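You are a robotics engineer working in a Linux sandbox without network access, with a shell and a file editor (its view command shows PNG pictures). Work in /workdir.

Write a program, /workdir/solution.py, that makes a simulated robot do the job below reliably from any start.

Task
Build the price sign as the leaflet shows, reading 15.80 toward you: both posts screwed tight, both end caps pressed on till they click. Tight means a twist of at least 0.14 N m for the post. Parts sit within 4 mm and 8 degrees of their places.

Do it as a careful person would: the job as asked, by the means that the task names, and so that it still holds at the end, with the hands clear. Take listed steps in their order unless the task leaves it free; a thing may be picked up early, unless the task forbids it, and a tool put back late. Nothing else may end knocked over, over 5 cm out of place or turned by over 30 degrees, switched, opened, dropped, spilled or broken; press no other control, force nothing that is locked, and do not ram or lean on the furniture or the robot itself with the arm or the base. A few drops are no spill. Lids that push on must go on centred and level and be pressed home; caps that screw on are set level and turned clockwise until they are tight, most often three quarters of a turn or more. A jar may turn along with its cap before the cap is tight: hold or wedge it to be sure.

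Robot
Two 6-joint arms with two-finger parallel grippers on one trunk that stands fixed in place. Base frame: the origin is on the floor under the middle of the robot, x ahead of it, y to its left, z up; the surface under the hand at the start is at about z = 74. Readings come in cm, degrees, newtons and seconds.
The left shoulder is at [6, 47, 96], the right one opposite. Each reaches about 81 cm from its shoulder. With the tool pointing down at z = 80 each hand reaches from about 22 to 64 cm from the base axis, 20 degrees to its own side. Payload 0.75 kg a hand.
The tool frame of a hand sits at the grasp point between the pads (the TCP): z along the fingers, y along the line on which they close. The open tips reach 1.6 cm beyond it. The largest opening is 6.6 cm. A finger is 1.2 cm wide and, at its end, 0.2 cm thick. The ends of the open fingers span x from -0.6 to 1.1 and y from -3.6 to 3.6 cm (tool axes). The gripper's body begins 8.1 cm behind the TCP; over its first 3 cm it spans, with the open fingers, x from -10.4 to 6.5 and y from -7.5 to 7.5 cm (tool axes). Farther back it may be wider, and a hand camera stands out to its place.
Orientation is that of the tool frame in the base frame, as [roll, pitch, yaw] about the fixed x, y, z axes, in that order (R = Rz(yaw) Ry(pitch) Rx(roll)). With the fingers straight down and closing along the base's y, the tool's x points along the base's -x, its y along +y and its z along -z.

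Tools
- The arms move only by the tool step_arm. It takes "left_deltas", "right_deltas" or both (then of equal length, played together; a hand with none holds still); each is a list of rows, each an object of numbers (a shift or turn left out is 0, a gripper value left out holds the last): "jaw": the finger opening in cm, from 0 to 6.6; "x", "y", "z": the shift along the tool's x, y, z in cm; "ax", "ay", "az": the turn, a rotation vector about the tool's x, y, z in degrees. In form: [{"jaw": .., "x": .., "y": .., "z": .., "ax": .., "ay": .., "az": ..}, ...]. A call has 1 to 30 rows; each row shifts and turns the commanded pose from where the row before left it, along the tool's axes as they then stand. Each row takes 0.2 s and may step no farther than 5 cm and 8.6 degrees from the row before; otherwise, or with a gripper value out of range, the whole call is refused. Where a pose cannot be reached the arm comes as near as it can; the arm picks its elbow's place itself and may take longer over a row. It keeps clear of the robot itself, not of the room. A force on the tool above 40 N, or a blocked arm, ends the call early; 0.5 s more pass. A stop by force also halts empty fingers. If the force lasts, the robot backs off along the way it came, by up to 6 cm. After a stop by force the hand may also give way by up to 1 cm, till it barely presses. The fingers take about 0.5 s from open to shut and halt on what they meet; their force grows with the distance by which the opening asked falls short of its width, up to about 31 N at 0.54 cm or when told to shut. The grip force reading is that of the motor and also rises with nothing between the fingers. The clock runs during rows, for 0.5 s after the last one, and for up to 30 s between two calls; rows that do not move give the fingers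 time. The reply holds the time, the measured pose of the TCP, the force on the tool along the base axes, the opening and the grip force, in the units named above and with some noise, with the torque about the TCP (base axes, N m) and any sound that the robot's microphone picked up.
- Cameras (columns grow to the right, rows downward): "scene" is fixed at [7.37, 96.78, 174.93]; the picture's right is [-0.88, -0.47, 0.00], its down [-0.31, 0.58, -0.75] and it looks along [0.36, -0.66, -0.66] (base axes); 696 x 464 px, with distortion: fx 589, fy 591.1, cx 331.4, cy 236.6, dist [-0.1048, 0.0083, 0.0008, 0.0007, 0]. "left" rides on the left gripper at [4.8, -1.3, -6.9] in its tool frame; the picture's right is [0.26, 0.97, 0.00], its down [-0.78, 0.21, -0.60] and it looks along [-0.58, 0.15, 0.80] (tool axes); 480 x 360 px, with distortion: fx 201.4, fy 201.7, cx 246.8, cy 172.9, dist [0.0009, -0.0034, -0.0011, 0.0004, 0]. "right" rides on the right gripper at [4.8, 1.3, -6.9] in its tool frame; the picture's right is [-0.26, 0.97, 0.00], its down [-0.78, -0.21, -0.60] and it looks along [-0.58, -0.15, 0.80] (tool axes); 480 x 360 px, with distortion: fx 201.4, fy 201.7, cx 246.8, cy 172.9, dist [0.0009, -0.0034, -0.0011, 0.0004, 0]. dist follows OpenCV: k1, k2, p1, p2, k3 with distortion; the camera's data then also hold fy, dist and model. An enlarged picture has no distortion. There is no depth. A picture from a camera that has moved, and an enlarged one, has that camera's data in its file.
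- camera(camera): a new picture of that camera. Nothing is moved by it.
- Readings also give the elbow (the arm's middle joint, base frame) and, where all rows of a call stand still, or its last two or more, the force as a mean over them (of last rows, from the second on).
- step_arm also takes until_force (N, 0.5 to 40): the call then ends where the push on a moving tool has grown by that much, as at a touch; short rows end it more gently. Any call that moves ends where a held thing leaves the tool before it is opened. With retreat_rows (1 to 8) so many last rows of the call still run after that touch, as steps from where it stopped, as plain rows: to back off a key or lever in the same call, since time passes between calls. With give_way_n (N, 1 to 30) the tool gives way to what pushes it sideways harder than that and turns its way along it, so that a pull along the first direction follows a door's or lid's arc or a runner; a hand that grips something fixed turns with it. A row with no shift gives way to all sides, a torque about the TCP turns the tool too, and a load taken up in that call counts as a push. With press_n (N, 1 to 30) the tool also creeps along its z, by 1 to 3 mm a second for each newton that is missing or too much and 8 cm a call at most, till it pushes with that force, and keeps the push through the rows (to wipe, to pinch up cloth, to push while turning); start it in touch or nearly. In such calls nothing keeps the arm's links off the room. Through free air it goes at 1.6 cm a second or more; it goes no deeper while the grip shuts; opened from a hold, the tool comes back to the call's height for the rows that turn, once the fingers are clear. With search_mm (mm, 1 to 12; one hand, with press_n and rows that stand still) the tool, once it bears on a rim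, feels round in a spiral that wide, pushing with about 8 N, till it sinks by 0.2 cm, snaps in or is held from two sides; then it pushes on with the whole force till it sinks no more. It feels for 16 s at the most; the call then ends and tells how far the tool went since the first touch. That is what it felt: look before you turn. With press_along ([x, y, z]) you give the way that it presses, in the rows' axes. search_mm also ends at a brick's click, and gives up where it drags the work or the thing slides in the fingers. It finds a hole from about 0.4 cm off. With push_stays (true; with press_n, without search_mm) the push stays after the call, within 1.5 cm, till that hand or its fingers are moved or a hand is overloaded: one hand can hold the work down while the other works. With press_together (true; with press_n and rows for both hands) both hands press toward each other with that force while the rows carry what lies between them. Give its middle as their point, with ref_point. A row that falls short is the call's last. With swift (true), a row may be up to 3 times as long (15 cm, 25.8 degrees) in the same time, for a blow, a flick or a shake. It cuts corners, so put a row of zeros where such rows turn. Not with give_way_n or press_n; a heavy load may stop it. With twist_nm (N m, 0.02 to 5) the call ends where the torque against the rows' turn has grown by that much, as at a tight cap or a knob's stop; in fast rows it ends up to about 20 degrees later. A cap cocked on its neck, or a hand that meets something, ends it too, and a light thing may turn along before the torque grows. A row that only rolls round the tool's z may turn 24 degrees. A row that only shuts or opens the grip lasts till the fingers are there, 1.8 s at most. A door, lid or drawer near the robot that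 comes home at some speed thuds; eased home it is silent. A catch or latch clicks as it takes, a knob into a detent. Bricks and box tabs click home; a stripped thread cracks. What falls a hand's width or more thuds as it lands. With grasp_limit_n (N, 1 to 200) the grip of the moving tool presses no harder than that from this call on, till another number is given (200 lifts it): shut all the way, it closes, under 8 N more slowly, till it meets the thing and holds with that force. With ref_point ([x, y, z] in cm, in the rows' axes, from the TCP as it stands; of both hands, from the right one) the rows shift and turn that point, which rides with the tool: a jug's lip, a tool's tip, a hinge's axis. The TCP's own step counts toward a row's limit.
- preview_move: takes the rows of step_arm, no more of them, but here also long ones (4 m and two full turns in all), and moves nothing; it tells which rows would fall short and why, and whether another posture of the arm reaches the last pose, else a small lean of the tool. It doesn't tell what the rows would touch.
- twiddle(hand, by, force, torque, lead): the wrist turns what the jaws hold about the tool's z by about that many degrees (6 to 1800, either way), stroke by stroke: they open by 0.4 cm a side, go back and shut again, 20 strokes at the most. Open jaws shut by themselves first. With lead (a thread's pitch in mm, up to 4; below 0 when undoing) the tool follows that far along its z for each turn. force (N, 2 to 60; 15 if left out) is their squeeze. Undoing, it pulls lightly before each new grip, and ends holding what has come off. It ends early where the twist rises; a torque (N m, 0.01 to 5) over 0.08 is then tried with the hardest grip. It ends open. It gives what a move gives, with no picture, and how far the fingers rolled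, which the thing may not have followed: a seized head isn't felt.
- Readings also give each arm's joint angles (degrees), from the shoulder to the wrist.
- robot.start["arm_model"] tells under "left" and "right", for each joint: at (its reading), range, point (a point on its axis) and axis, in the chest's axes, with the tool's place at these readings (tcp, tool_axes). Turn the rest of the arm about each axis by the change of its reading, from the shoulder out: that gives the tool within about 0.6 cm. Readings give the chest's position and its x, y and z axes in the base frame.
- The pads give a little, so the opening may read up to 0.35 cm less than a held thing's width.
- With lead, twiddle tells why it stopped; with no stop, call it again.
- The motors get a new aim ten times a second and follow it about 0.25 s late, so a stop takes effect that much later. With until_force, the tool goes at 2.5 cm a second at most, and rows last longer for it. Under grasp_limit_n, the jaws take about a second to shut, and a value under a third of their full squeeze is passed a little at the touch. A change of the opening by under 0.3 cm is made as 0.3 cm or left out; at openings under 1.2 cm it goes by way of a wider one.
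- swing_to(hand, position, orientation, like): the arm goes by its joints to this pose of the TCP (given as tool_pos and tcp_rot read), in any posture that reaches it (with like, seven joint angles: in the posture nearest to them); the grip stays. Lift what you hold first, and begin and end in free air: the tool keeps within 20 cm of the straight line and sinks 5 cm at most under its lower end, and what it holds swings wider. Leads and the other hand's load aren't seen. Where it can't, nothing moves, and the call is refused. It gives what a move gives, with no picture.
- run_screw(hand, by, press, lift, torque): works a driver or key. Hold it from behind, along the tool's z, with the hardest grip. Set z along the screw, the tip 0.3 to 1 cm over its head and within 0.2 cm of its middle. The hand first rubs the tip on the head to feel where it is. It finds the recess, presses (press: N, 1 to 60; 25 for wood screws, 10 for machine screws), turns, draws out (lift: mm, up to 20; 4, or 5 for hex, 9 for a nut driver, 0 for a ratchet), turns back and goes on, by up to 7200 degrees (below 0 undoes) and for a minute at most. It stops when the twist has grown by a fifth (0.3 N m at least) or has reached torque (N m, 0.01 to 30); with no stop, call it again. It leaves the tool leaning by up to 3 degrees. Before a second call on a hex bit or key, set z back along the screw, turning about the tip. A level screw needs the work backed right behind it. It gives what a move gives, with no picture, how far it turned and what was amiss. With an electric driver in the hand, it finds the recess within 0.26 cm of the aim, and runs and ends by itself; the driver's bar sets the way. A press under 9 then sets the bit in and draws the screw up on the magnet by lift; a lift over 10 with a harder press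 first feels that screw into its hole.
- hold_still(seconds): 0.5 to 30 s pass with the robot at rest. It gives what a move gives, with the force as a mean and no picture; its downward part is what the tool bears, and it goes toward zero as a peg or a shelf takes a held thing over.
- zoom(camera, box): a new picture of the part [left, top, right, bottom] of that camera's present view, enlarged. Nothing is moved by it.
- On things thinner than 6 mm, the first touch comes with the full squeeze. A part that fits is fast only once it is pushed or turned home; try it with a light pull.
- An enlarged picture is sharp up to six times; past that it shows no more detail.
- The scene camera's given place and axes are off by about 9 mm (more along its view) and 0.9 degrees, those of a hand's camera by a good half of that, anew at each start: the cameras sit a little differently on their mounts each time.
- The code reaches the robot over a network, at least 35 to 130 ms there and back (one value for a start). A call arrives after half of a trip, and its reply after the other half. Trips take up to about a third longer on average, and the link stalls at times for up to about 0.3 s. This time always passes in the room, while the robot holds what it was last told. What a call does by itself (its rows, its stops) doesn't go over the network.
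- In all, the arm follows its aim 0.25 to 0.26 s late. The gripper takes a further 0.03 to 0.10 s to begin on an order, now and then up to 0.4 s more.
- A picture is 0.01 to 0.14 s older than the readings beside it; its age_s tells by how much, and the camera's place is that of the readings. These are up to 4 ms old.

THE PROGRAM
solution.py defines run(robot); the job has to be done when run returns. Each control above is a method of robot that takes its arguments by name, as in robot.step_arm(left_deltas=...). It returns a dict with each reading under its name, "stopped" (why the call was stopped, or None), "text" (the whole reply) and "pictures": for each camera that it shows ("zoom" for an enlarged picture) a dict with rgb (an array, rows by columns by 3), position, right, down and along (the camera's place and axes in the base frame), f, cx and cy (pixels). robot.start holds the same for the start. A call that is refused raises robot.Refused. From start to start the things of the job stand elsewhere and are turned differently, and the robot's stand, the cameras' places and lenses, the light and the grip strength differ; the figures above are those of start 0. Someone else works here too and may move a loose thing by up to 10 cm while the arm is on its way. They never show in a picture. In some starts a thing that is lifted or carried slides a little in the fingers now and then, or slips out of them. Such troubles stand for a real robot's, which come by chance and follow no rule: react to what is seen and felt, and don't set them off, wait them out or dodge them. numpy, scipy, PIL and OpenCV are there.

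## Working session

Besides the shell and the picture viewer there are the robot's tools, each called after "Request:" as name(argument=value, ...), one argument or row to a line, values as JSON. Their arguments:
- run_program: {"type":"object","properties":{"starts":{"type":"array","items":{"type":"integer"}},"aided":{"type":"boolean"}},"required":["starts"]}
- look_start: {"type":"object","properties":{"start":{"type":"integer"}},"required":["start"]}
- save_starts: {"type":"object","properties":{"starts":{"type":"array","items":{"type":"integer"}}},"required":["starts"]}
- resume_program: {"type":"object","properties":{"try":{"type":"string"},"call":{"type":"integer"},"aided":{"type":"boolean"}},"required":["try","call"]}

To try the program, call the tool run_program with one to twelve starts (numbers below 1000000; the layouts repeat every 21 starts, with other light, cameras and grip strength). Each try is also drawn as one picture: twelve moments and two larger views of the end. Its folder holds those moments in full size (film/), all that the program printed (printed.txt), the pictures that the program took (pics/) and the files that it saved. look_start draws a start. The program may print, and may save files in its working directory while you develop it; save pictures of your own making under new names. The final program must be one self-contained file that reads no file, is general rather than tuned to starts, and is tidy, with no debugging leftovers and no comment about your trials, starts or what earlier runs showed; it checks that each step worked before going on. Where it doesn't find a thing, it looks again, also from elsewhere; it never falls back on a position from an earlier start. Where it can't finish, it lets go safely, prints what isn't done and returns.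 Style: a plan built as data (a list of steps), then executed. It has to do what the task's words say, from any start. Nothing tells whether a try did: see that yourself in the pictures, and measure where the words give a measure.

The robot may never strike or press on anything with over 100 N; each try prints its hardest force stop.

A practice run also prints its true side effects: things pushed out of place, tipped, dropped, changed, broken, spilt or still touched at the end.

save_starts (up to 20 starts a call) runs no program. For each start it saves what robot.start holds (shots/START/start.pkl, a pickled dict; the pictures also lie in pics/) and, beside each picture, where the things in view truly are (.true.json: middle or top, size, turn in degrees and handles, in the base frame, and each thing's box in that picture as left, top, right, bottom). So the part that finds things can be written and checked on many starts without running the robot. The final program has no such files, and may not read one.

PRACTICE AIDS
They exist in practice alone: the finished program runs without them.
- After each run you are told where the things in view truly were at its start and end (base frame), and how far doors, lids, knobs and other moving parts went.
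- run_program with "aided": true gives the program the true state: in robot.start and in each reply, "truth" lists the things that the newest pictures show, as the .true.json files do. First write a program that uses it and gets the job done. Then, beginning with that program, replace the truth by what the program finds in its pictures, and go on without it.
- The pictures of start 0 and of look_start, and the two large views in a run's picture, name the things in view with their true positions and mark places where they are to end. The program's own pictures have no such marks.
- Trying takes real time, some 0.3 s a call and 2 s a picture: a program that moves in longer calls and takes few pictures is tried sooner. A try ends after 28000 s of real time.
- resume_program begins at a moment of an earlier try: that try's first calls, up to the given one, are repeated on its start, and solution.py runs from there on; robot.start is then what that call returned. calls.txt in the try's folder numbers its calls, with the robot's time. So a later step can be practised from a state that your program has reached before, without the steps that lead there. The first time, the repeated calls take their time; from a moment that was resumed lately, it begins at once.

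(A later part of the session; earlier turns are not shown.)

```bash
cd /workdir && for s in 214 233 236 240 243 244; do echo "== $s"; grep -B2 -A1 "heard" runs/040_start$s/log.txt | grep -v "^--" | grep -v "  v[0-9]" | cut -c1-120; done
```

```text
== 214
      sink [-0.03  0.07  0.53  0.29 -0.05 -0.21] 17.1 [ 2.6 -2.8 20.3] 0
      sink [ 0.03  0.15  0.48 -0.01  0.25 -0.22] 20.1 [ 3.5 -3.5 22.7] 0
  [1017 step_arm] {}  | ['time_s: 1245.3', 'heard: snap', 'stops so far: 1, the hardest at 40 N']
      sink [ 0.09  0.2   0.36  0.39  0.06 -0.21] 21.5 [ 2.3 -0.4 23.6] 1
      sink [ 0.04 -0.05  0.46 -0.07  0.02  0.09] 17.1 [ 3.   2.8 20.3] 0
      sink [ 0.15 -0.09  0.42 -0.16 -0.26 -0.05] 19.8 [-5.  -8.1 16.2] 0
  [1172 step_arm] {}  | ['time_s: 1385.3', 'heard: snap', 'stops so far: 1, the hardest at 40 N']
      sink [ 0.13 -0.1   0.34 -0.35 -0.19 -0.14] 21.5 [-1.8 -3.6 20.2] 1
== 233
      sink [-0.05 -0.02  0.29 -0.    0.09 -0.26] 10.0 [-6.2 11.8  8.3] 0
      sink [ 0.   -0.06  0.28 -0.1  -0.01 -0.15] 12.5 [-0.8  6.1 15.2] 0
  [980 step_arm] {}  | ['time_s: 1259.7', 'heard: snap', 'stops so far: 2, the hardest at 40 N']
      sink [ 0.01 -0.07  0.21  0.    0.08  0.13] 13.7 [-3.6  9.9 13. ] 1
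      sink [ 0.1   0.06  0.67  0.14 -0.28  0.04] 15.7 [-6.3  7.1 13.2] 1
      sink [ 0.11  0.06  0.66  0.16 -0.36 -0.11] 18.7 [  4.5 -11.5  22.9] 1
  [1067 step_arm] {}  | ['time_s: 1335.5', 'heard: snap', 'stops so far: 2, the hardest at 40 N']
      sink [ 0.05  0.15  0.62  0.55 -0.26 -0.01] 21.7 [-8.7  8.  17.8] 2
== 236
      sink [ 0.02  0.03  0.58  0.13  0.01 -0.03] 19.3 [-5.1  6.2 14.3] 0
      sink [ 0.04  0.05  0.56  0.13  0.01 -0.03] 21.8 [ 3.1 -0.3 23.3] 0
  [1043 step_arm] {}  | ['time_s: 1315.4', 'heard: snap']
      sink [ 0.06  0.13  0.45  0.32  0.12 -0.03] 23.1 [-2.4  5.5 18.3] 1
      sink [ 0.02 -0.05  0.42 -0.11 -0.11  0.02] 20.3 [-2.2 -5.2 18.6] 0
      sink [ 0.02 -0.05  0.41 -0.11 -0.11  0.02] 23.5 [-6.8 -9.1 19.4] 0
  [1467 step_arm] {}  | ['time_s: 1667.0', 'heard: snap']
      sink [ 0.01 -0.1   0.32 -0.29 -0.03  0.02] 26.0 [ -7.8 -12.9  18. ] 1
== 240
      sink [-0.05 -0.    0.49 -0.03  0.09  0.04] 3.0 [ 6.2 -6.8 14.6] 0
      sink [-0.05 -0.    0.48 -0.02  0.09  0.14] 6.1 [ 2.5 -2.4 14.6] 0
  [1236 step_arm] {}  | ['time_s: 1362.2', 'heard: snap', 'stops so far: 1, the hardest at 40 N']
      sink [-0.06  0.03  0.37 -0.05  0.08 -0.24] 9.4 [-3.9  4.   7.7] 1
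      sink [ 0.12 -0.08  0.32 -0.06 -0.08 -0.08] 13.2 [ 2.7 -2.6 20. ] 0
      sink [ 0.13 -0.08  0.31 -0.06 -0.08 -0.28] 16.1 [ 2.5 -2.  21.7] 0
  [1328 step_arm] {}  | ['time_s: 1445.0', 'heard: snap', 'stops so far: 1, the hardest at 40 N']
      sink [ 0.16 -0.12  0.21 -0.06  0.02 -0.16] 18.1 [-0.9 -5.8 20.4] 1
== 243
      sink [-0.08 -0.08  0.53 -0.21  0.11  0.26] 10.3 [-1.3  3.6 10.3] 0
      sink [-0.09 -0.07  0.52 -0.2   0.21  0.16] 13.3 [ 4.3 -0.6 17.4] 0
  [1080 step_arm] {}  | ['time_s: 1398.8', 'heard: snap', 'stops so far: 1, the hardest at 40 N']
      sink [-0.1  -0.04  0.46 -0.1   0.21  0.16] 16.2 [-0.8  4.3 14.1] 1
      sink [-0.07  0.05  0.57 -0.02  0.07  0.37] 10.0 [ 1.8 -1.4 12. ] 0
      sink [-0.07  0.05  0.56  0.    0.17 -0.21] 12.6 [-2.  -5.2 13.1] 0
  [1121 step_arm] {}  | ['time_s: 1441.5', 'heard: snap', 'stops so far: 1, the hardest at 40 N']
      sink [-0.01  0.08  0.47 -0.    0.07 -0.12] 14.0 [-0.2 -2.4 16.3] 1
== 244
      sink [ 0.01  0.09  0.49  0.3  -0.01 -0.11] 13.1 [ 1.8 -2.7 17.6] 0
      sink [ 0.12  0.13  0.49 -0.01  0.07 -0.01] 16.1 [ 3.1 -2.9 21.6] 0
  [1009 step_arm] {}  | ['time_s: 1325.0', 'heard: snap', 'stops so far: 1']
      sink [ 0.11  0.14  0.41  0.   -0.03  0.19] 19.2 [ 4.7 -1.7 22. ] 1
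      sink [ 0.05 -0.03  0.47 -0.18 -0.13  0.09] 3.5 [ 8.   8.1 15.5] 0
      sink [ 0.03 -0.06  0.46 -0.28 -0.13  0.09] 6.3 [ 1.8  2.7 13.6] 0
  [1051 step_arm] {}  | ['time_s: 1372.0', 'heard: snap', 'stops so far: 1']
      sink [ 0.   -0.12  0.37 -0.38 -0.13  0.09] 9.4 [ 6.4  6.  18.8] 1
```

```bash
cd /workdir; ls; wc -l src/*.py dev/*.py
```

```text
dev
pics
runs
shots
solution.py
src
src_bak1
src_bak2
start0
   104 src/a_geometry.py
   172 src/b_shapes.py
    91 src/c_kinematics.py
   127 src/d_belief.py
   232 src/e_vision.py
   196 src/f_arm.py
   241 src/g_cell.py
   179 src/h_grasps.py
   296 src/i_find.py
   245 src/j_skills.py
   205 src/k_job.py
    72 dev/arm0.py
    88 dev/dbg.py
    24 dev/draw.py
    34 dev/drive.py
     6 dev/ed.py
    55 dev/exp.py
     4 dev/fake.py
    67 dev/kin.py
    15 dev/layouts.py
    22 dev/models.py
    12 dev/mont.py
     9 dev/plot.py
    18 dev/sol_stage.py
    24 dev/stored.py
    47 dev/t_cal.py
    29 dev/t_cal2.py
    30 dev/t_dims.py
     7 dev/t_f.py
    48 dev/t_find.py
    15 dev/t_find0.py
    23 dev/t_find2.py
    20 dev/t_fk.py
    15 dev/t_fric.py
    18 dev/t_g.py
    35 dev/t_geo.py
    16 dev/t_glyph.py
    30 dev/t_lag.py
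    19 dev/t_lag2.py
    13 dev/t_park.py
     4 dev/t_park2.py
    30 dev/t_plan.py
    15 dev/t_pull.py
    28 dev/t_replay.py
    15 dev/t_stiff.py
    20 dev/t_stress.py
    20 dev/t_stress2.py
    60 dev/t_tip.py
    18 dev/t_tip2.py
    40 dev/t_tip3.py
    12 dev/t_tip4.py
   336 dev/vis.py
    11 dev/x_cap.py
     9 dev/x_plan.py
    20 dev/x_stiff.py
  3541 total
```

```bash
cd /workdir; cat src/f_arm.py
```

```text
from e_vision import *
# ---------------------------------------------------------------- moving an arm

PLAY = slack(0.08, 0.25)
COMPLIANCE = np.array([0.37, 0.21, 0.105, 2.3, 0.42, 6.0])  # of the joints, in degrees per N m


def camera_pose(picture):
    axes = np.c_[picture['right'], picture['down'], picture['along']]
    return pose(picture['position'], Rotation.from_matrix(axes).as_matrix())


class Arm:
    """One arm: its nodes in the belief, its readings and its motion."""

    def __init__(self, robot, belief, side):
        self.robot, self.belief, self.side, self.chain = robot, belief, side, Chain(side)
        self.mount = belief.add(Node('shoulder', pose(self.chain.shoulder)), slack(0.3, 0.25))
        self.linkage = belief.add(Linkage(self.chain, self.mount), [1.3] * 6 + [0, 0.06, 0.1, 0, 0.3, 0])
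        self.tool = belief.add(Node('tool', shape=PALM, parent=self.linkage), PLAY)
        self.fingers = [Node('finger', shape=finger_shape(s, FINGER), parent=self.tool) for s in (-1, 1)]
        self.tips = [Node('tip', shape=finger_shape(s, FINGER[-2:]), parent=self.tool) for s in (-1, 1)]
        self.limbs = [Node('limb', shape=LIMB), Node('limb', shape=LIMB), Node('pedestal', self.mount.T, PEDESTAL)]
        self.bodies = [self.tool, *self.fingers, *self.limbs]
        self.held = self.measured = None
        self.clicks = 0
        self.margin = 5.0  # how far the hand may be from where it is believed to be
        self.read(robot.start)
        self.aim = self.q
        mounting = inv(self.measured) @ camera_pose(robot.start['pictures'][side])
        self.camera = belief.add(Node(side, mounting, parent=self.tool), slack(0.5, 0.5))

    def read(self, reply):
        R = Rotation.from_euler('xyz', reply[self.side + '_tcp_rot'], degrees=True).as_matrix()
        T = pose(reply[self.side + '_tool_pos'], R)
        if self.measured is not None:
            distance, turned = apart(self.measured, T)
            kept = np.exp(-distance / 25 - turned / 60)
            self.tool.T = untwist(kept * twist(self.tool.T))
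            self.belief.fade(self.tool, kept)
            self.belief.loosen(self.tool, PLAY * np.sqrt(1 - kept ** 2))
        rounded, exact = np.delete(reply[self.side + '_joint angles'], 2), self.chain.solve(T)
        self.measured, self.q = T, exact if np.abs(exact - rounded).max() < 1 else rounded
        self.jaw, self.force = reply[self.side + '_gripper_width'], np.array(reply[self.side + '_ft_force'])
        self.linkage.read(self.q)
        for s, finger, tip in zip((-1, 1), self.fingers, self.tips):
            finger.T = tip.T = pose(s * self.jaw / 2 * Y)
        upper, fore = self.frames(self.q)[:2]
        self.limbs[0].T, self.limbs[1].T = upper @ aligning(Z, UPPER_ARM), fore

    def frames(self, q):
        """Where the upper arm, the forearm and the tool truly are at these readings."""
        upper, fore, _, tool = self.chain.frames(q + self.linkage.error_at(q))
        mount = self.mount.T @ pose(-self.chain.shoulder)
        return mount @ upper, mount @ fore, mount @ tool @ self.tool.T

    def solve(self, T):
        """The readings at which the tool truly has this pose."""
        q = self.chain.solve(pose(self.chain.shoulder) @ inv(self.mount.T) @ T @ inv(self.tool.T))
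        return q - self.linkage.error_at(q)

    def lags(self, q):
        """By how much the command has to lead a joint against gravity and friction: going down, and going up."""
        loads = self.chain.loads(q)
        sag = -(loads + (0, 3.5, 0, 0, 0, 0)) * (0, 0.11, 0.09, 0, 0.1, 0)
        friction = (0.14, 0.19, 0.2, 0.13, 0.18, 0.15) + np.abs(loads) * (0, 0.105, 0.055, 0, 0, 0)
        return np.array([sag - friction, sag + friction])

    def rows(self, aims):
        rows, A = [], self.chain.tool(self.aim)
        for B in self.chain.tool(np.array(aims)):
            distance, turned = apart(A, B)
            count = int(max(distance / 4.8, turned / 8.4)) + 1
            for C in between(A, B, np.arange(1, count + 1) / count):
                v = twist(inv(A) @ C)
                rows.append(dict(zip(('x', 'y', 'z', 'ax', 'ay', 'az'), map(float, np.r_[v[:3], np.degrees(v[3:])]))))
                A = C
        return rows

    def call(self, control, **arguments):
        reply = getattr(self.robot, control)(**arguments)
        self.read(reply)
        self.clicks += any(line.startswith('heard') and ('snap' in line or 'click' in line) for line in reply['text'].splitlines())
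        return reply

    def step(self, rows, **options):
        return self.call('step_arm', **{self.side + '_deltas': rows}, **options)

    def send(self, aims, jaw=None):
        rows = self.rows(aims)
        if jaw is not None:
            rows[0]['jaw'] = float(jaw)
        for i in range(0, len(rows), 30):
            some = rows[i:i + 30]
            forecast = self.robot.preview_move(**{self.side + '_deltas': some})['text'] if len(rows) > 8 else ''
            stopped = forecast if 'fall short' in forecast else self.step(some)['stopped']
            if stopped:
                self.anchor()
                raise Trouble(f'the {self.side} arm was stopped: {stopped}')
        self.aim = aims[-1]

    def anchor(self):
        """Gives the arm an absolute command where it stands, so that later rows start from a known pose."""
        self.aim = self.q + self.lags(self.q).mean(0)
        T = self.chain.tool(self.aim)
        self.call('swing_to', hand=self.side, position=T[:3, 3].tolist(), like=np.insert(self.aim, 2, 0).tolist(),
                  orientation=Rotation.from_matrix(T[:3, :3]).as_euler('xyz', degrees=True).tolist())

    def aims_for(self, path):
        aims, lag = [], self.aim - self.q
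        for before, q in zip([self.q, *path], path):
            down, up = self.lags(q)
            lag = np.where(q - before > 0.01, up, np.where(q - before < -0.01, down, lag))
            aims.append(q + lag)
        return aims

    def paced(self, waypoints, pace):
        """A path through joint waypoints in steps of at most pace cm, slower at both ends."""
        fine = np.vstack([np.linspace(a, b, 20, endpoint=False) for a, b in zip([self.q, *waypoints], waypoints)]
                         + [waypoints[-1]])
        T = self.chain.tool(fine)
        D = inv(T[:-1]) @ T[1:]
        turned = np.degrees(np.arccos(np.clip((np.trace(D, axis1=1, axis2=2) - 2) / 2, -1, 1)))
        cost = np.max([np.linalg.norm(D[:, :3, 3], axis=1) / pace, turned / 6.5, np.abs(np.diff(fine, axis=0)).max(1) / 8], 0)
        clock = np.r_[0, np.cumsum(cost + 1e-9)]
        count = int(clock[-1]) + 2
        speed = np.minimum(np.minimum(np.arange(1, count + 1), np.arange(count, 0, -1)), 2.0)
        ticks = np.cumsum(speed) / speed.sum() * clock[-1]
        return np.stack([np.interp(ticks, clock, column) for column in fine.T], 1)

    def follow(self, waypoints, pace=3.5, jaw=None):
        path = self.paced(waypoints, pace)
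        aims = self.aims_for(path)
        self.send(aims + aims[-1:], jaw)
        return path

    def line(self, T, start=None):
        """Joint waypoints along a straight line of the tool."""
        start = self.tool.world if start is None else start
        distance, turned = apart(start, T)
        count = int(max(distance / 1.5, turned / 6)) + 1
        return self.solve(between(start, T, np.arange(1, count + 1) / count))

    def glide(self, T, pace=1.2):
        waypoints = self.line(T)
        if joint_room(waypoints).min() < -4 or np.abs(np.diff([self.q, *waypoints], axis=0)).max() > 40:
            raise Trouble(f'the {self.side} arm cannot go straight there')
        self.follow(waypoints, pace)

    def nudge(self, T, gain=0.85, strain=0.0, extra=0.0):
        """One correction toward a nearby pose, with the friction of joints that turn back partly taken up.

        Strain is the part of the command's lead that pushes on something; extra is added to it.
        """
        miss, (down, up) = self.solve(T) - self.q, self.lags(self.q)
        if not np.abs(miss).max() < 15:
            raise Trouble(f'the {self.side} arm cannot reach that pose')
        lag = np.clip(self.aim - self.q - strain, down - 0.8, up + 0.8)
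        middle, half = (up + down) / 2, (up - down) / 2 * (0.5, 0.75, 0.3, 0.5, 0.5, 0.5)
        dead = np.array([0.05, 0.06, 0.06, 0.12, 0.12, 0.15])
        lag = np.where(miss > dead, np.maximum(lag, middle + half), np.where(miss < -dead, np.minimum(lag, middle - half), lag))
        self.send([self.q + lag + gain * miss + strain + extra])

    def yielding(self, force):
        """By how much the command has to lead the joints for the tool to push with a force."""
        screws = np.degrees(self.chain.screws(self.q))
        return COMPLIANCE * ((screws[:3].T + np.cross(screws[3:].T, self.measured[:3, 3])) @ force) / 100

    def sink(self, T, most, way=-Z):
        """Lowers the tool to T, pushing with up to most N while it is held up; ends at a click.

        The push is commanded joint by joint, since a command below the tool would also shove it sideways.
        """
        per_newton, clicks, force, moved = self.yielding(way), self.clicks, 0.0, np.inf
        for _ in range(30):
            height = self.tool.at[2] - T[2, 3]
            if height < 0.03 or self.clicks > clicks or moved < 0.1 and force > most:
                break
            if moved < 0.1:
                self.nudge(pose(height * Z) @ T, 0.7, force * per_newton, 3 * per_newton)
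            else:
                self.nudge(pose(max(height - 0.35, -0.1) * Z) @ T, 1.0, force * per_newton)
            moved = T[2, 3] + height - self.tool.at[2]
            force = max((self.aim - self.q - self.lags(self.q)[1])[1] / per_newton[1], 0)
            log('      sink', twist(inv(pose(T[:3, 3])) @ self.tool.world @ pose(R=T[:3, :3].T)) * [1, 1, 1, 57, 57, 57], '%.1f' % force, self.force, self.clicks)
        self.anchor()

    def settle(self, T, within=0.07, height=0.15, tries=5):
        for _ in range(tries):
            miss = T[:3, 3] - self.tool.at
            if np.hypot(*miss[:2]) < within and abs(miss[2]) < height and apart(T, self.tool.world)[1] < 7 * within:
                break
            self.nudge(T)

    def grip(self, jaw, **options):
        self.step([{'jaw': float(jaw)}], **options)
```

```bash
cd /workdir; cat src/a_geometry.py src/b_shapes.py src/c_kinematics.py
```

```text
"""Builds the price sign: posts, frame, price tiles, top rail, end caps and offer card.

Every part has a model that is fitted to the edges in the cameras' pictures. One Kalman filter holds the
poses of the parts together with the errors of the arms and cameras, so each picture also calibrates the
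robot. Lengths are in cm, angles in degrees unless a comment says otherwise.
"""
import itertools
from collections import namedtuple

import cv2
import numpy as np
from scipy.spatial.transform import Rotation

TABLE = 74.0
X, Y, Z = np.eye(3)


class Trouble(Exception):
    """A step did not come out as it should."""


# ---------------------------------------------------------------- geometry

def unit(v):
    v = np.asarray(v, float)
    return v / (np.linalg.norm(v, axis=-1, keepdims=True) + 1e-12)


def soft(x, lo, hi):
    return np.clip((x - lo) / (hi - lo), 0, 1)


def skew(v):
    return np.array([[0.0, -v[2], v[1]], [v[2], 0.0, -v[0]], [-v[1], v[0], 0.0]])


def pose(p=(0, 0, 0), R=np.eye(3)):
    p, R = np.asarray(p, float), np.asarray(R, float)
    T = np.zeros(np.broadcast_shapes(p.shape[:-1], R.shape[:-2]) + (4, 4))
    T[..., :3, :3], T[..., :3, 3], T[..., 3, 3] = R, p, 1
    return T


def turn(axis, degrees):
    """The pose turned about an axis through the origin; degrees may be an array."""
    a, K = np.radians(degrees)[..., None, None], skew(unit(axis))
    return pose(R=np.eye(3) + np.sin(a) * K + (1 - np.cos(a)) * (K @ K))


def inv(T):
    R = np.swapaxes(T[..., :3, :3], -1, -2)
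    return pose(-(R @ T[..., :3, 3:])[..., 0], R)


def apply(T, P):
    return np.asarray(P, float) @ T[:3, :3].T + T[:3, 3]


def twist(T):
    """A pose as a shift and a rotation vector in radians."""
    return np.r_[T[:3, 3], Rotation.from_matrix(T[:3, :3]).as_rotvec()]


def untwist(v):
    return pose(v[:3], Rotation.from_rotvec(v[3:]).as_matrix())


def adjoint(T):
    R = T[:3, :3]
    return np.block([[R, skew(T[:3, 3]) @ R], [np.zeros((3, 3)), R]])


def apart(A, B):
    """The distance and the angle between two poses."""
    v = twist(inv(A) @ B)
    return np.linalg.norm(v[:3]), np.degrees(np.linalg.norm(v[3:]))


def between(A, B, shares):
    v = twist(inv(A) @ B)
    return np.array([A @ untwist(v * s) for s in shares])


def angle(a, b):
    return np.degrees(np.arccos(np.clip((unit(a) * unit(b)).sum(-1), -1, 1)))


def heading(T):
    return np.degrees(np.arctan2(T[..., 1, 0], T[..., 0, 0]))


def aligning(a, b):
    """The least turn that takes direction a to direction b."""
    axis = np.cross(a, b)
    return turn(axis if np.linalg.norm(axis) > 1e-9 else np.cross(a, (0.6, 0.48, 0.64)), angle(a, b))


def about(point, T):
    return pose(point) @ T @ pose(-np.asarray(point, float))


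def slack(cm=0, degrees=0):
    """How far a pose may be off, along and about its own axes."""
    return np.r_[np.broadcast_to(cm, 3), np.radians(np.broadcast_to(degrees, 3))].astype(float)
from a_geometry import *
# ---------------------------------------------------------------- shapes

def slab(length, width, z0, z1, x=0.0, y=0.0, taper=0.0):
    """A block; its top is drawn in by taper, or its underside if that is negative."""
    return [(x - length / 2 + d, x + length / 2 - d, y - width / 2 + d, y + width / 2 - d, z)
            for z, d in ((z0, max(-taper, 0)), (z1, max(taper, 0)))]


def pocket(length, width, wall, z0, z1, x=0.0, y=0.0):
    return ([slab(length + 2 * wall, wall, z0, z1, x, y + s * (width + wall) / 2) for s in (-1, 1)]
            + [slab(wall, width, z0, z1, x + s * (length + wall) / 2, y) for s in (-1, 1)])


class Shape:
    """A body of one colour, made of blocks, turned pieces and the rims of holes.

    A block lies between two level rectangles (x0, x1, y0, y1, z), a turned piece is (x, y, [(z, radius), ...])
    and a hole is (x, y, z, radius, +1 or -1 for the side it opens to). Bulk, if given, is a coarser list of
    blocks for collision checks.
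    """

    def __init__(self, colour, blocks=(), lathes=(), holes=(), bulk=None, step=0.2):
        self.colour, self.lathes = colour, lathes
        self.rods = np.array([(x, y, z0, z1, (r0 + r1) / 2) for x, y, outline in lathes
                              for (z0, r0), (z1, r1) in zip(outline, outline[1:]) if z1 > z0]).reshape(-1, 5)
        corners = [self.corners(block) for block in blocks]
        self.planes = np.array([self.faces(c) for c in corners]).reshape(-1, 6, 4)
        rings = [[self.ring(x, y, z, r, 20) for z, r in outline] for x, y, outline in lathes]
        self.hulls = [c.reshape(8, 3) for c in corners] + [np.vstack(pair) for r in rings for pair in zip(r, r[1:])]
        points = np.vstack(self.hulls)
        self.low, self.high = points.min(0), points.max(0)
        self.middle, self.span = (self.low + self.high) / 2, np.linalg.norm(self.high - self.low)
        self.box = np.array(list(itertools.product(*zip(self.low, self.high))))
        solid = [self.corners(block).reshape(8, 3) for block in bulk or blocks]
        self.solids = np.array([np.r_[(c.min(0) + c.max(0)) / 2, np.ptp(c, axis=0) / 2, 0] for c in solid]
                               + [(x, y, (z0 + z1) / 2, 0, 0, (z1 - z0) / 2, r) for x, y, z0, z1, r in self.rods])
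        self.edges = self.trace(corners, holes, step)
        skin = np.vstack([self.edges[:, :3]] + [self.ring(x, y, z, r, 12) for x, y, z0, z1, r in self.rods
                                                for z in np.arange(z0 + 1, z1, 1.0)])
        self.skin, self.footing = (skin[np.unique(np.round(skin / size), axis=0, return_index=True)[1]] for size in (0.9, 2.2))

    @staticmethod
    def corners(block):
        return np.array([[[(r[i], r[2 + j], r[4]) for r in block] for j in (0, 1)] for i in (0, 1)], float)

    @staticmethod
    def ring(x, y, z, r, count):
        a = np.linspace(0, 2 * np.pi, count, endpoint=False)
        return np.c_[x + r * np.cos(a), y + r * np.sin(a), np.full(count, z)]

    @staticmethod
    def faces(c):
        planes = []
        for axis, side in itertools.product(range(3), (0, 1)):
            f = c.take(side, axis)
            n = unit(np.cross(f[1, 1] - f[0, 0], f[1, 0] - f[0, 1]))
            n *= np.sign(n @ (f.mean((0, 1)) - c.mean((0, 1, 2))))
            planes.append(np.r_[n, n @ f[0, 0]])
        return planes

    def trace(self, corners, holes, step):
        """Points on the edges: place, tangent, the normals of the two faces, and whether the edge is a crease."""
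        straight, curved = [], []
        for c, planes in zip(corners, self.planes):
            for k, si, sj in itertools.product(range(3), (0, 1), (0, 1)):
                i, j = [a for a in range(3) if a != k]
                a, b = np.moveaxis(c, k, 2)[si, sj]
                n = max(2, int(np.linalg.norm(b - a) / step))
                rest = np.r_[unit(b - a), planes[2 * i + si, :3], planes[2 * j + sj, :3]]
                straight += [np.r_[a + (b - a) * (m + 0.5) / n, rest] for m in range(n)]
        for x, y, outline in self.lathes:
            closed = [(outline[0][0], 0), *outline, (outline[-1][0], 0)]
            for (z0, r0), (z, r), (z1, r1) in zip(closed, closed[1:], closed[2:]):
                for u in self.ring(0, 0, 0, 1, max(16, int(r * 9 / step))):
                    curved.append(np.r_[(x, y, z) + r * u, np.cross(Z, u),
                                        unit(u * (z - z0) - Z * (r - r0)), unit(u * (z1 - z) - Z * (r1 - r))])
        E = np.array(straight + curved)
        around = [self.inside(E[:, :3] + 0.02 * (a * E[:, 6:9] + b * E[:, 9:])) for a, b in ((1, -1), (-1, 1), (1, 1))]
        filled = np.sum(around, axis=0)
        real = (filled == 2) | np.where(np.arange(len(E)) < len(straight), filled == 0, ~around[2])
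        rims = [np.r_[(x, y, z) + r * u, np.cross(Z, u), s * Z, s * Z, 2]
                for x, y, z, r, s in holes for u in self.ring(0, 0, 0, 1, 24)]
        return np.vstack([np.c_[E, filled == 2][real]] + rims)

    def inside(self, P):
        hit = (np.einsum('pi,bfi->pbf', P, self.planes[..., :3]) < self.planes[..., 3]).all(2).any(1)
        for x, y, z0, z1, r in self.rods:
            hit |= (np.hypot(P[:, 0] - x, P[:, 1] - y) < r) & (P[:, 2] > z0) & (P[:, 2] < z1)
        return hit

    def distance(self, P):
        """Signed distance of points from the body's bulk."""
        d = np.abs(P[:, None] - self.solids[:, :3]) - self.solids[:, 3:6]
        flat = (np.linalg.norm(np.maximum(d[..., :2], 0), axis=2) + np.minimum(d[..., :2].max(2), 0) - self.solids[:, 6])
        d = np.stack([flat, d[..., 2]])
        return (np.linalg.norm(np.maximum(d, 0), axis=0) + np.minimum(d.max(0), 0)).min(1)

    def first_hit(self, c, D, shrink=0.0):
        """For rays c + t D: the least t at which they meet the body."""
        D = np.where(np.abs(D) < 1e-9, 1e-9, D)
        a, b = (self.low - c) / D, (self.high - c) / D
        near = np.minimum(a, b).max(1) < np.maximum(a, b).min(1)
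        out, D = np.full(len(D), np.inf), D[near]
        if not len(D):
            return out
        normals = self.planes[..., :3].reshape(-1, 3)
        rate = (D @ normals.T + 1e-12).reshape(len(D), -1, 6)
        t = (self.planes[..., 3] - shrink - self.planes[..., :3] @ c) / rate
        spans = [(np.where(rate < 0, t, -np.inf).max(2), np.where(rate > 0, t, np.inf).min(2))]
        for x, y, z0, z1, r in self.rods:
            o = c[:2] - (x, y)
            A, B = (D[:, :2] ** 2).sum(1), D[:, :2] @ o
            s = np.sqrt(np.maximum(B * B - A * (o @ o - (r - 2 * shrink) ** 2), 0))
            a, b = (z0 + shrink - c[2]) / D[:, 2], (z1 - shrink - c[2]) / D[:, 2]
            spans.append((np.maximum((-B - s) / A, np.minimum(a, b))[:, None],
                          np.minimum((-B + s) / A, np.maximum(a, b))[:, None]))
        enter, leave = (np.hstack(ends) for ends in zip(*spans))
        out[near] = np.where((enter < leave) & (enter > 0), enter, np.inf).min(1)
        return out

    def seen_from(self, c):
        """The edge points that face a camera at c: place, tangent, outward direction, whether on the outline."""
        E = self.edges
        to = unit(c - E[:, :3])
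        f1, f2 = (to * E[:, 6:9]).sum(1), (to * E[:, 9:12]).sum(1)
        outline = (np.minimum(f1, f2) < 0) & (E[:, 12] == 0)
        out = [np.c_[E[:, :6], E[:, 6:9] + E[:, 9:12], outline][(np.maximum(f1, f2) > 0.05) | (E[:, 12] == 1)]]
        for x, y, profile in self.lathes:
            far, bearing = np.hypot(c[0] - x, c[1] - y) + 1e-6, np.arctan2(c[1] - y, c[0] - x)
            for (z0, r0), (z1, r1) in zip(profile, profile[1:]):
                k = (r0 + (r1 - r0) / (z1 - z0) * (c[2] - z0)) / far if z1 - z0 > 0.15 else 1
                for a in (bearing + np.arccos(k), bearing - np.arccos(k)) if abs(k) < 1 else ():
                    u = np.array([np.cos(a), np.sin(a), 0])
                    p0, p1 = (x, y, z0) + r0 * u, (x, y, z1) + r1 * u
                    n = max(2, int((z1 - z0) / 0.12))
                    places = p0 + (np.arange(n)[:, None] + 0.5) / n * (p1 - p0)
                    out.append(np.c_[places, np.tile(np.r_[unit(p1 - p0), u, 1], (n, 1))])
        return np.vstack(out)


# A part's own axes: x along the reading direction, z up, the origin in the middle of its underside.
STUD_X, PIN_X = 9.0, 13.7
BASE_TOP, POST_TOP, BEAM_TOP, POCKET_TOP, UPRIGHT_TOP, RAIL_TOP = 1.4, 8.0, 2.2, 3.6, 8.5, 1.4
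RACK_SLOTS = [(x, y) for y in (-3.5, 3.5) for x in (-8.1, -2.7, 2.7, 8.1)]
SLOT_X = [-6.45 + 4.3 * i for i in range(5)]
RACK_TOP, STAND_TOP = 0.5, 0.4
STUDS = np.array([(s * STUD_X, 0, BASE_TOP) for s in (-1, 1)])

BASE = Shape('black', [slab(27, 10, 0, 0.25, taper=-0.25), slab(27, 10, 0.25, 1.15), slab(27, 10, 1.15, BASE_TOP, taper=0.25)])
STUD = Shape('metal', lathes=[(0, 0, [(0, 0.4), (0.95, 0.4), (1.1, 0.28)])], step=0.1)
SPIGOT = Shape('metal', lathes=[(0, 0, [(POST_TOP, 0.6), (9.3, 0.6), (9.6, 0.4)])])
POST = Shape('metal', lathes=[(0, 0, [(0, 1.25), (POST_TOP, 1.25), *SPIGOT.lathes[0][2]])], holes=[(0, 0, 0, 0.45, -1)])
CAP = Shape('black', lathes=[(0, 0, [(0, 1.1), (1.8, 1.1), (2.2, 0.65)])], step=0.12)
TILE = Shape('yellow', [slab(3.6, 1.0, 0, 6.2)])
CARD = Shape('white', [slab(18, 0.5, 0, 7.5)])
FLASH = Shape('yellow', [slab(6, 0.04, 0, 7.5, -6, -0.26)])
STAND = Shape('grey', [slab(15, 3.6, 0, STAND_TOP)] + [slab(11, 0.6, STAND_TOP, 2.0, y=s * 0.65) for s in (-1, 1)])
RACK = Shape('grey', [slab(23.2, 10.8, 0, RACK_TOP)]
             + [b for x, y in RACK_SLOTS for b in pocket(3.8, 1.2, 0.25, RACK_TOP, 1.7, x, y)],
             bulk=[slab(23.2, 10.8, 0, RACK_TOP)] + [slab(20.6, 1.7, 0, 1.7, y=y) for y in (-3.5, 3.5)], step=0.3)
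FRAME = Shape('red', [slab(29, 2.8, 0, BEAM_TOP), slab(4.0, 1.0, BEAM_TOP, 8.35, -10.8)]
              + [slab(1.3, 2.4, BEAM_TOP, UPRIGHT_TOP, s * PIN_X) for s in (-1, 1)]
              + [slab(21.5, 0.22, BEAM_TOP, POCKET_TOP, SLOT_X[2], s * 0.74) for s in (-1, 1)]
              + [slab(0.55, 1.26, BEAM_TOP, POCKET_TOP, x + 2.15) for x in SLOT_X[:4]]
              + [slab(0.2, 1.26, BEAM_TOP, POCKET_TOP, SLOT_X[2] + s * 10.65) for s in (-1, 1)],
              lathes=[(s * PIN_X, 0, [(UPRIGHT_TOP, 0.4), (10.7, 0.4), (11.1, 0.22)]) for s in (-1, 1)])
RAIL = Shape('red', [slab(29.4, 2.8, 0, RAIL_TOP)] + pocket(18.25, 0.7, 0.25, RAIL_TOP, 2.8),
             holes=[(s * PIN_X, 0, RAIL_TOP, 0.47, 1) for s in (-1, 1)])
LEAFLET = Shape('printed', [((-21, 21, 0, 0.4, 0), (-21, 21, 15.1, 15.5, 26.3))], step=0.5,
                bulk=[slab(42, 19 - y, 0, (y + 1.5) * 1.74, y=(19 + y) / 2) for y in np.arange(0, 15, 1.5)])
EASEL = Shape('grey', [((-21, 21, 0, 19, 0), (-21, 21, 15.1, 15.5, 26.3))], step=5)
from b_shapes import *
# ---------------------------------------------------------------- the arms' kinematics and bulk

UPPER_ARM, FOREARM, HAND = np.array([5.955, 0, 30.0]), 30.0, 19.98
LEAST, MOST = np.array([-120, -80, 20, -150, 12, -170]), np.array([120, 68, 155, 150, 122, 170])
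DOWN = turn(Y, 180)
TIP = np.array([0.3, 0, 1.6])
OPEN = 6.6
# Sections of a finger: x from and to, inner and outer face beyond half the opening, z.
FINGER = np.array([(-2.2, 2.0, 0.7, 2.8, -7.3), (-2.85, 2.9, 0.6, 2.75, -5.2), (-2.36, 1.92, 0.47, 2.5, -3.7),
                   (-1.8, 1.68, 0.37, 2.1, -2.6), (-0.93, 1.25, 0.2, 1.13, -0.6), (-0.18, 0.8, 0.0, 0.15, 1.6)])
PALM = Shape('black', [slab(5.2, 15.2, -9.9, -7.3, 0.3), slab(5.3, 4.8, -20, -9.9, -0.6), slab(7.8, 4.8, -13.8, -9.7, -7.8)])
LIMB = Shape('black', lathes=[(0, 0, [(-3, 4.2), (32, 4.2)])], step=2)
PEDESTAL = Shape('black', lathes=[(0, 0, [(-22, 9), (3, 9)])], step=2)
TRUNK = Shape('black', [slab(30, 40, TABLE, 150, -5)], step=5)


def finger_shape(side, sections):
    rows = [(x0, x1, *sorted((side * a, side * b)), z) for x0, x1, a, b, z in sections]
    return Shape('black', list(zip(rows, rows[1:])), step=0.08)


def hand_spheres(jaw):
    """Spheres (x, y, z, radius) that cover the gripper, with a margin that grows away from the tips."""
    spheres = [(x, y, -8.6, 2.0) for x in (-1, 1.6) for y in np.linspace(-6.3, 6.3, 7)]
    spheres += [(5.2, 0, -8.2, 2.6), (-1.3, 0, -11.5, 3.8), (-5.5, 0, -12, 2.8), (-9.3, -0.9, -11.7, 2.8),
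                (-9.3, 0.9, -11.7, 2.8), (0, 0, -15, 3.8)]
    for z in (1.6, 1.0, 0.3, -0.5, -1.4, -2.3, -3.2, -4.2, -5.2, -6.4):
        x0, x1, inner, outer = (np.interp(z, FINGER[:, 4], FINGER[:, k]) for k in range(4))
        spheres += [(x, side * (jaw / 2 + u), z, 0.12 + 0.05 * (1.6 - z)) for side in (-1, 1)
                    for u in (inner, outer) for x in np.linspace(x0, x1, 2 if z > 0 else 3)]
    return np.array(spheres)


class Chain:
    """The joints of one arm. Angles and poses may be arrays of them."""

    def __init__(self, side):
        self.sign = 1 if side == 'left' else -1
        self.shoulder = np.array([6.0, 47.0 * self.sign, 96.0])
        self.sense = np.array([-self.sign, 1, 1, -self.sign, 1, -self.sign])

    def frames(self, q):
        """The poses of the upper arm, the forearm, the wrist and the tool."""
        a = np.moveaxis(q * self.sense, -1, 0)
        upper = pose(self.shoulder) @ turn(Z, a[0]) @ turn(Y, a[1])
        fore = upper @ pose(UPPER_ARM) @ turn(Y, a[2])
        wrist = fore @ pose(FOREARM * Z) @ turn(Z, a[3]) @ turn(Y, a[4])
        return upper, fore, wrist, wrist @ pose(HAND * Z) @ turn(Z, a[5])

    def tool(self, q):
        return self.frames(q)[3]

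    def screws(self, q):
        """The tool's twist in the base frame for each degree of each joint."""
        upper, fore, wrist, _ = self.frames(q)
        axes = np.array([Z, upper[:3, 1], upper[:3, 1], fore[:3, 2], wrist[:3, 1], wrist[:3, 2]]) * self.sense[:, None]
        points = np.array([upper[:3, 3]] * 2 + [fore[:3, 3]] + [wrist[:3, 3]] * 3)
        return np.radians(np.c_[np.cross(points, axes), axes].T)

    def loads(self, q):
        """Roughly the torques, in N m, with which gravity turns the joints."""
        upper, fore, hand = (np.sin(np.radians(a)) for a in (q[..., 1] + 11, q[..., 1] + q[..., 2], self.pitch(q)))
        out = np.zeros(np.shape(q))
        out[..., 2] = 4.3 * fore + 0.9 * hand
        out[..., 1] = 7.3 * upper + out[..., 2]
        out[..., 4] = 0.9 * hand
        return out

    @staticmethod
    def pitch(q):
        return q[..., 1] + q[..., 2] + q[..., 4] * np.cos(np.radians(q[..., 3]))

    def solve(self, T):
        """The joint angles for a pose of the tool; not a number where it is too far."""
        w = T[..., :3, 3] - HAND * T[..., :3, 2] - self.shoulder
        upper, lean = np.linalg.norm(UPPER_ARM), np.arctan2(UPPER_ARM[0], UPPER_ARM[2])
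        c = ((w ** 2).sum(-1) - upper ** 2 - FOREARM ** 2) / (2 * upper * FOREARM)
        bend = np.arccos(np.where(np.abs(c) <= 1, c, np.nan))
        rise = np.arctan2(np.hypot(w[..., 0], w[..., 1]), w[..., 2])
        a = np.degrees([np.arctan2(w[..., 1], w[..., 0]),
                        rise - np.arctan2(FOREARM * np.sin(bend), upper + FOREARM * np.cos(bend)) - lean, bend + lean])
        M = turn(Y, -a[1] - a[2]) @ turn(Z, -a[0]) @ T
        b = np.degrees([np.arctan2(M[..., 1, 2], M[..., 0, 2]), np.arccos(np.clip(M[..., 2, 2], -1, 1)),
                        np.arctan2(M[..., 2, 1], -M[..., 2, 0])])
        return np.stack([*a, *b], -1) * self.sense


def joint_room(q):
    """How far the nearest joint is from the end of its working range; negative beyond it."""
    return np.nan_to_num(np.minimum(q - LEAST, MOST - q).min(-1), nan=-99.0)
```

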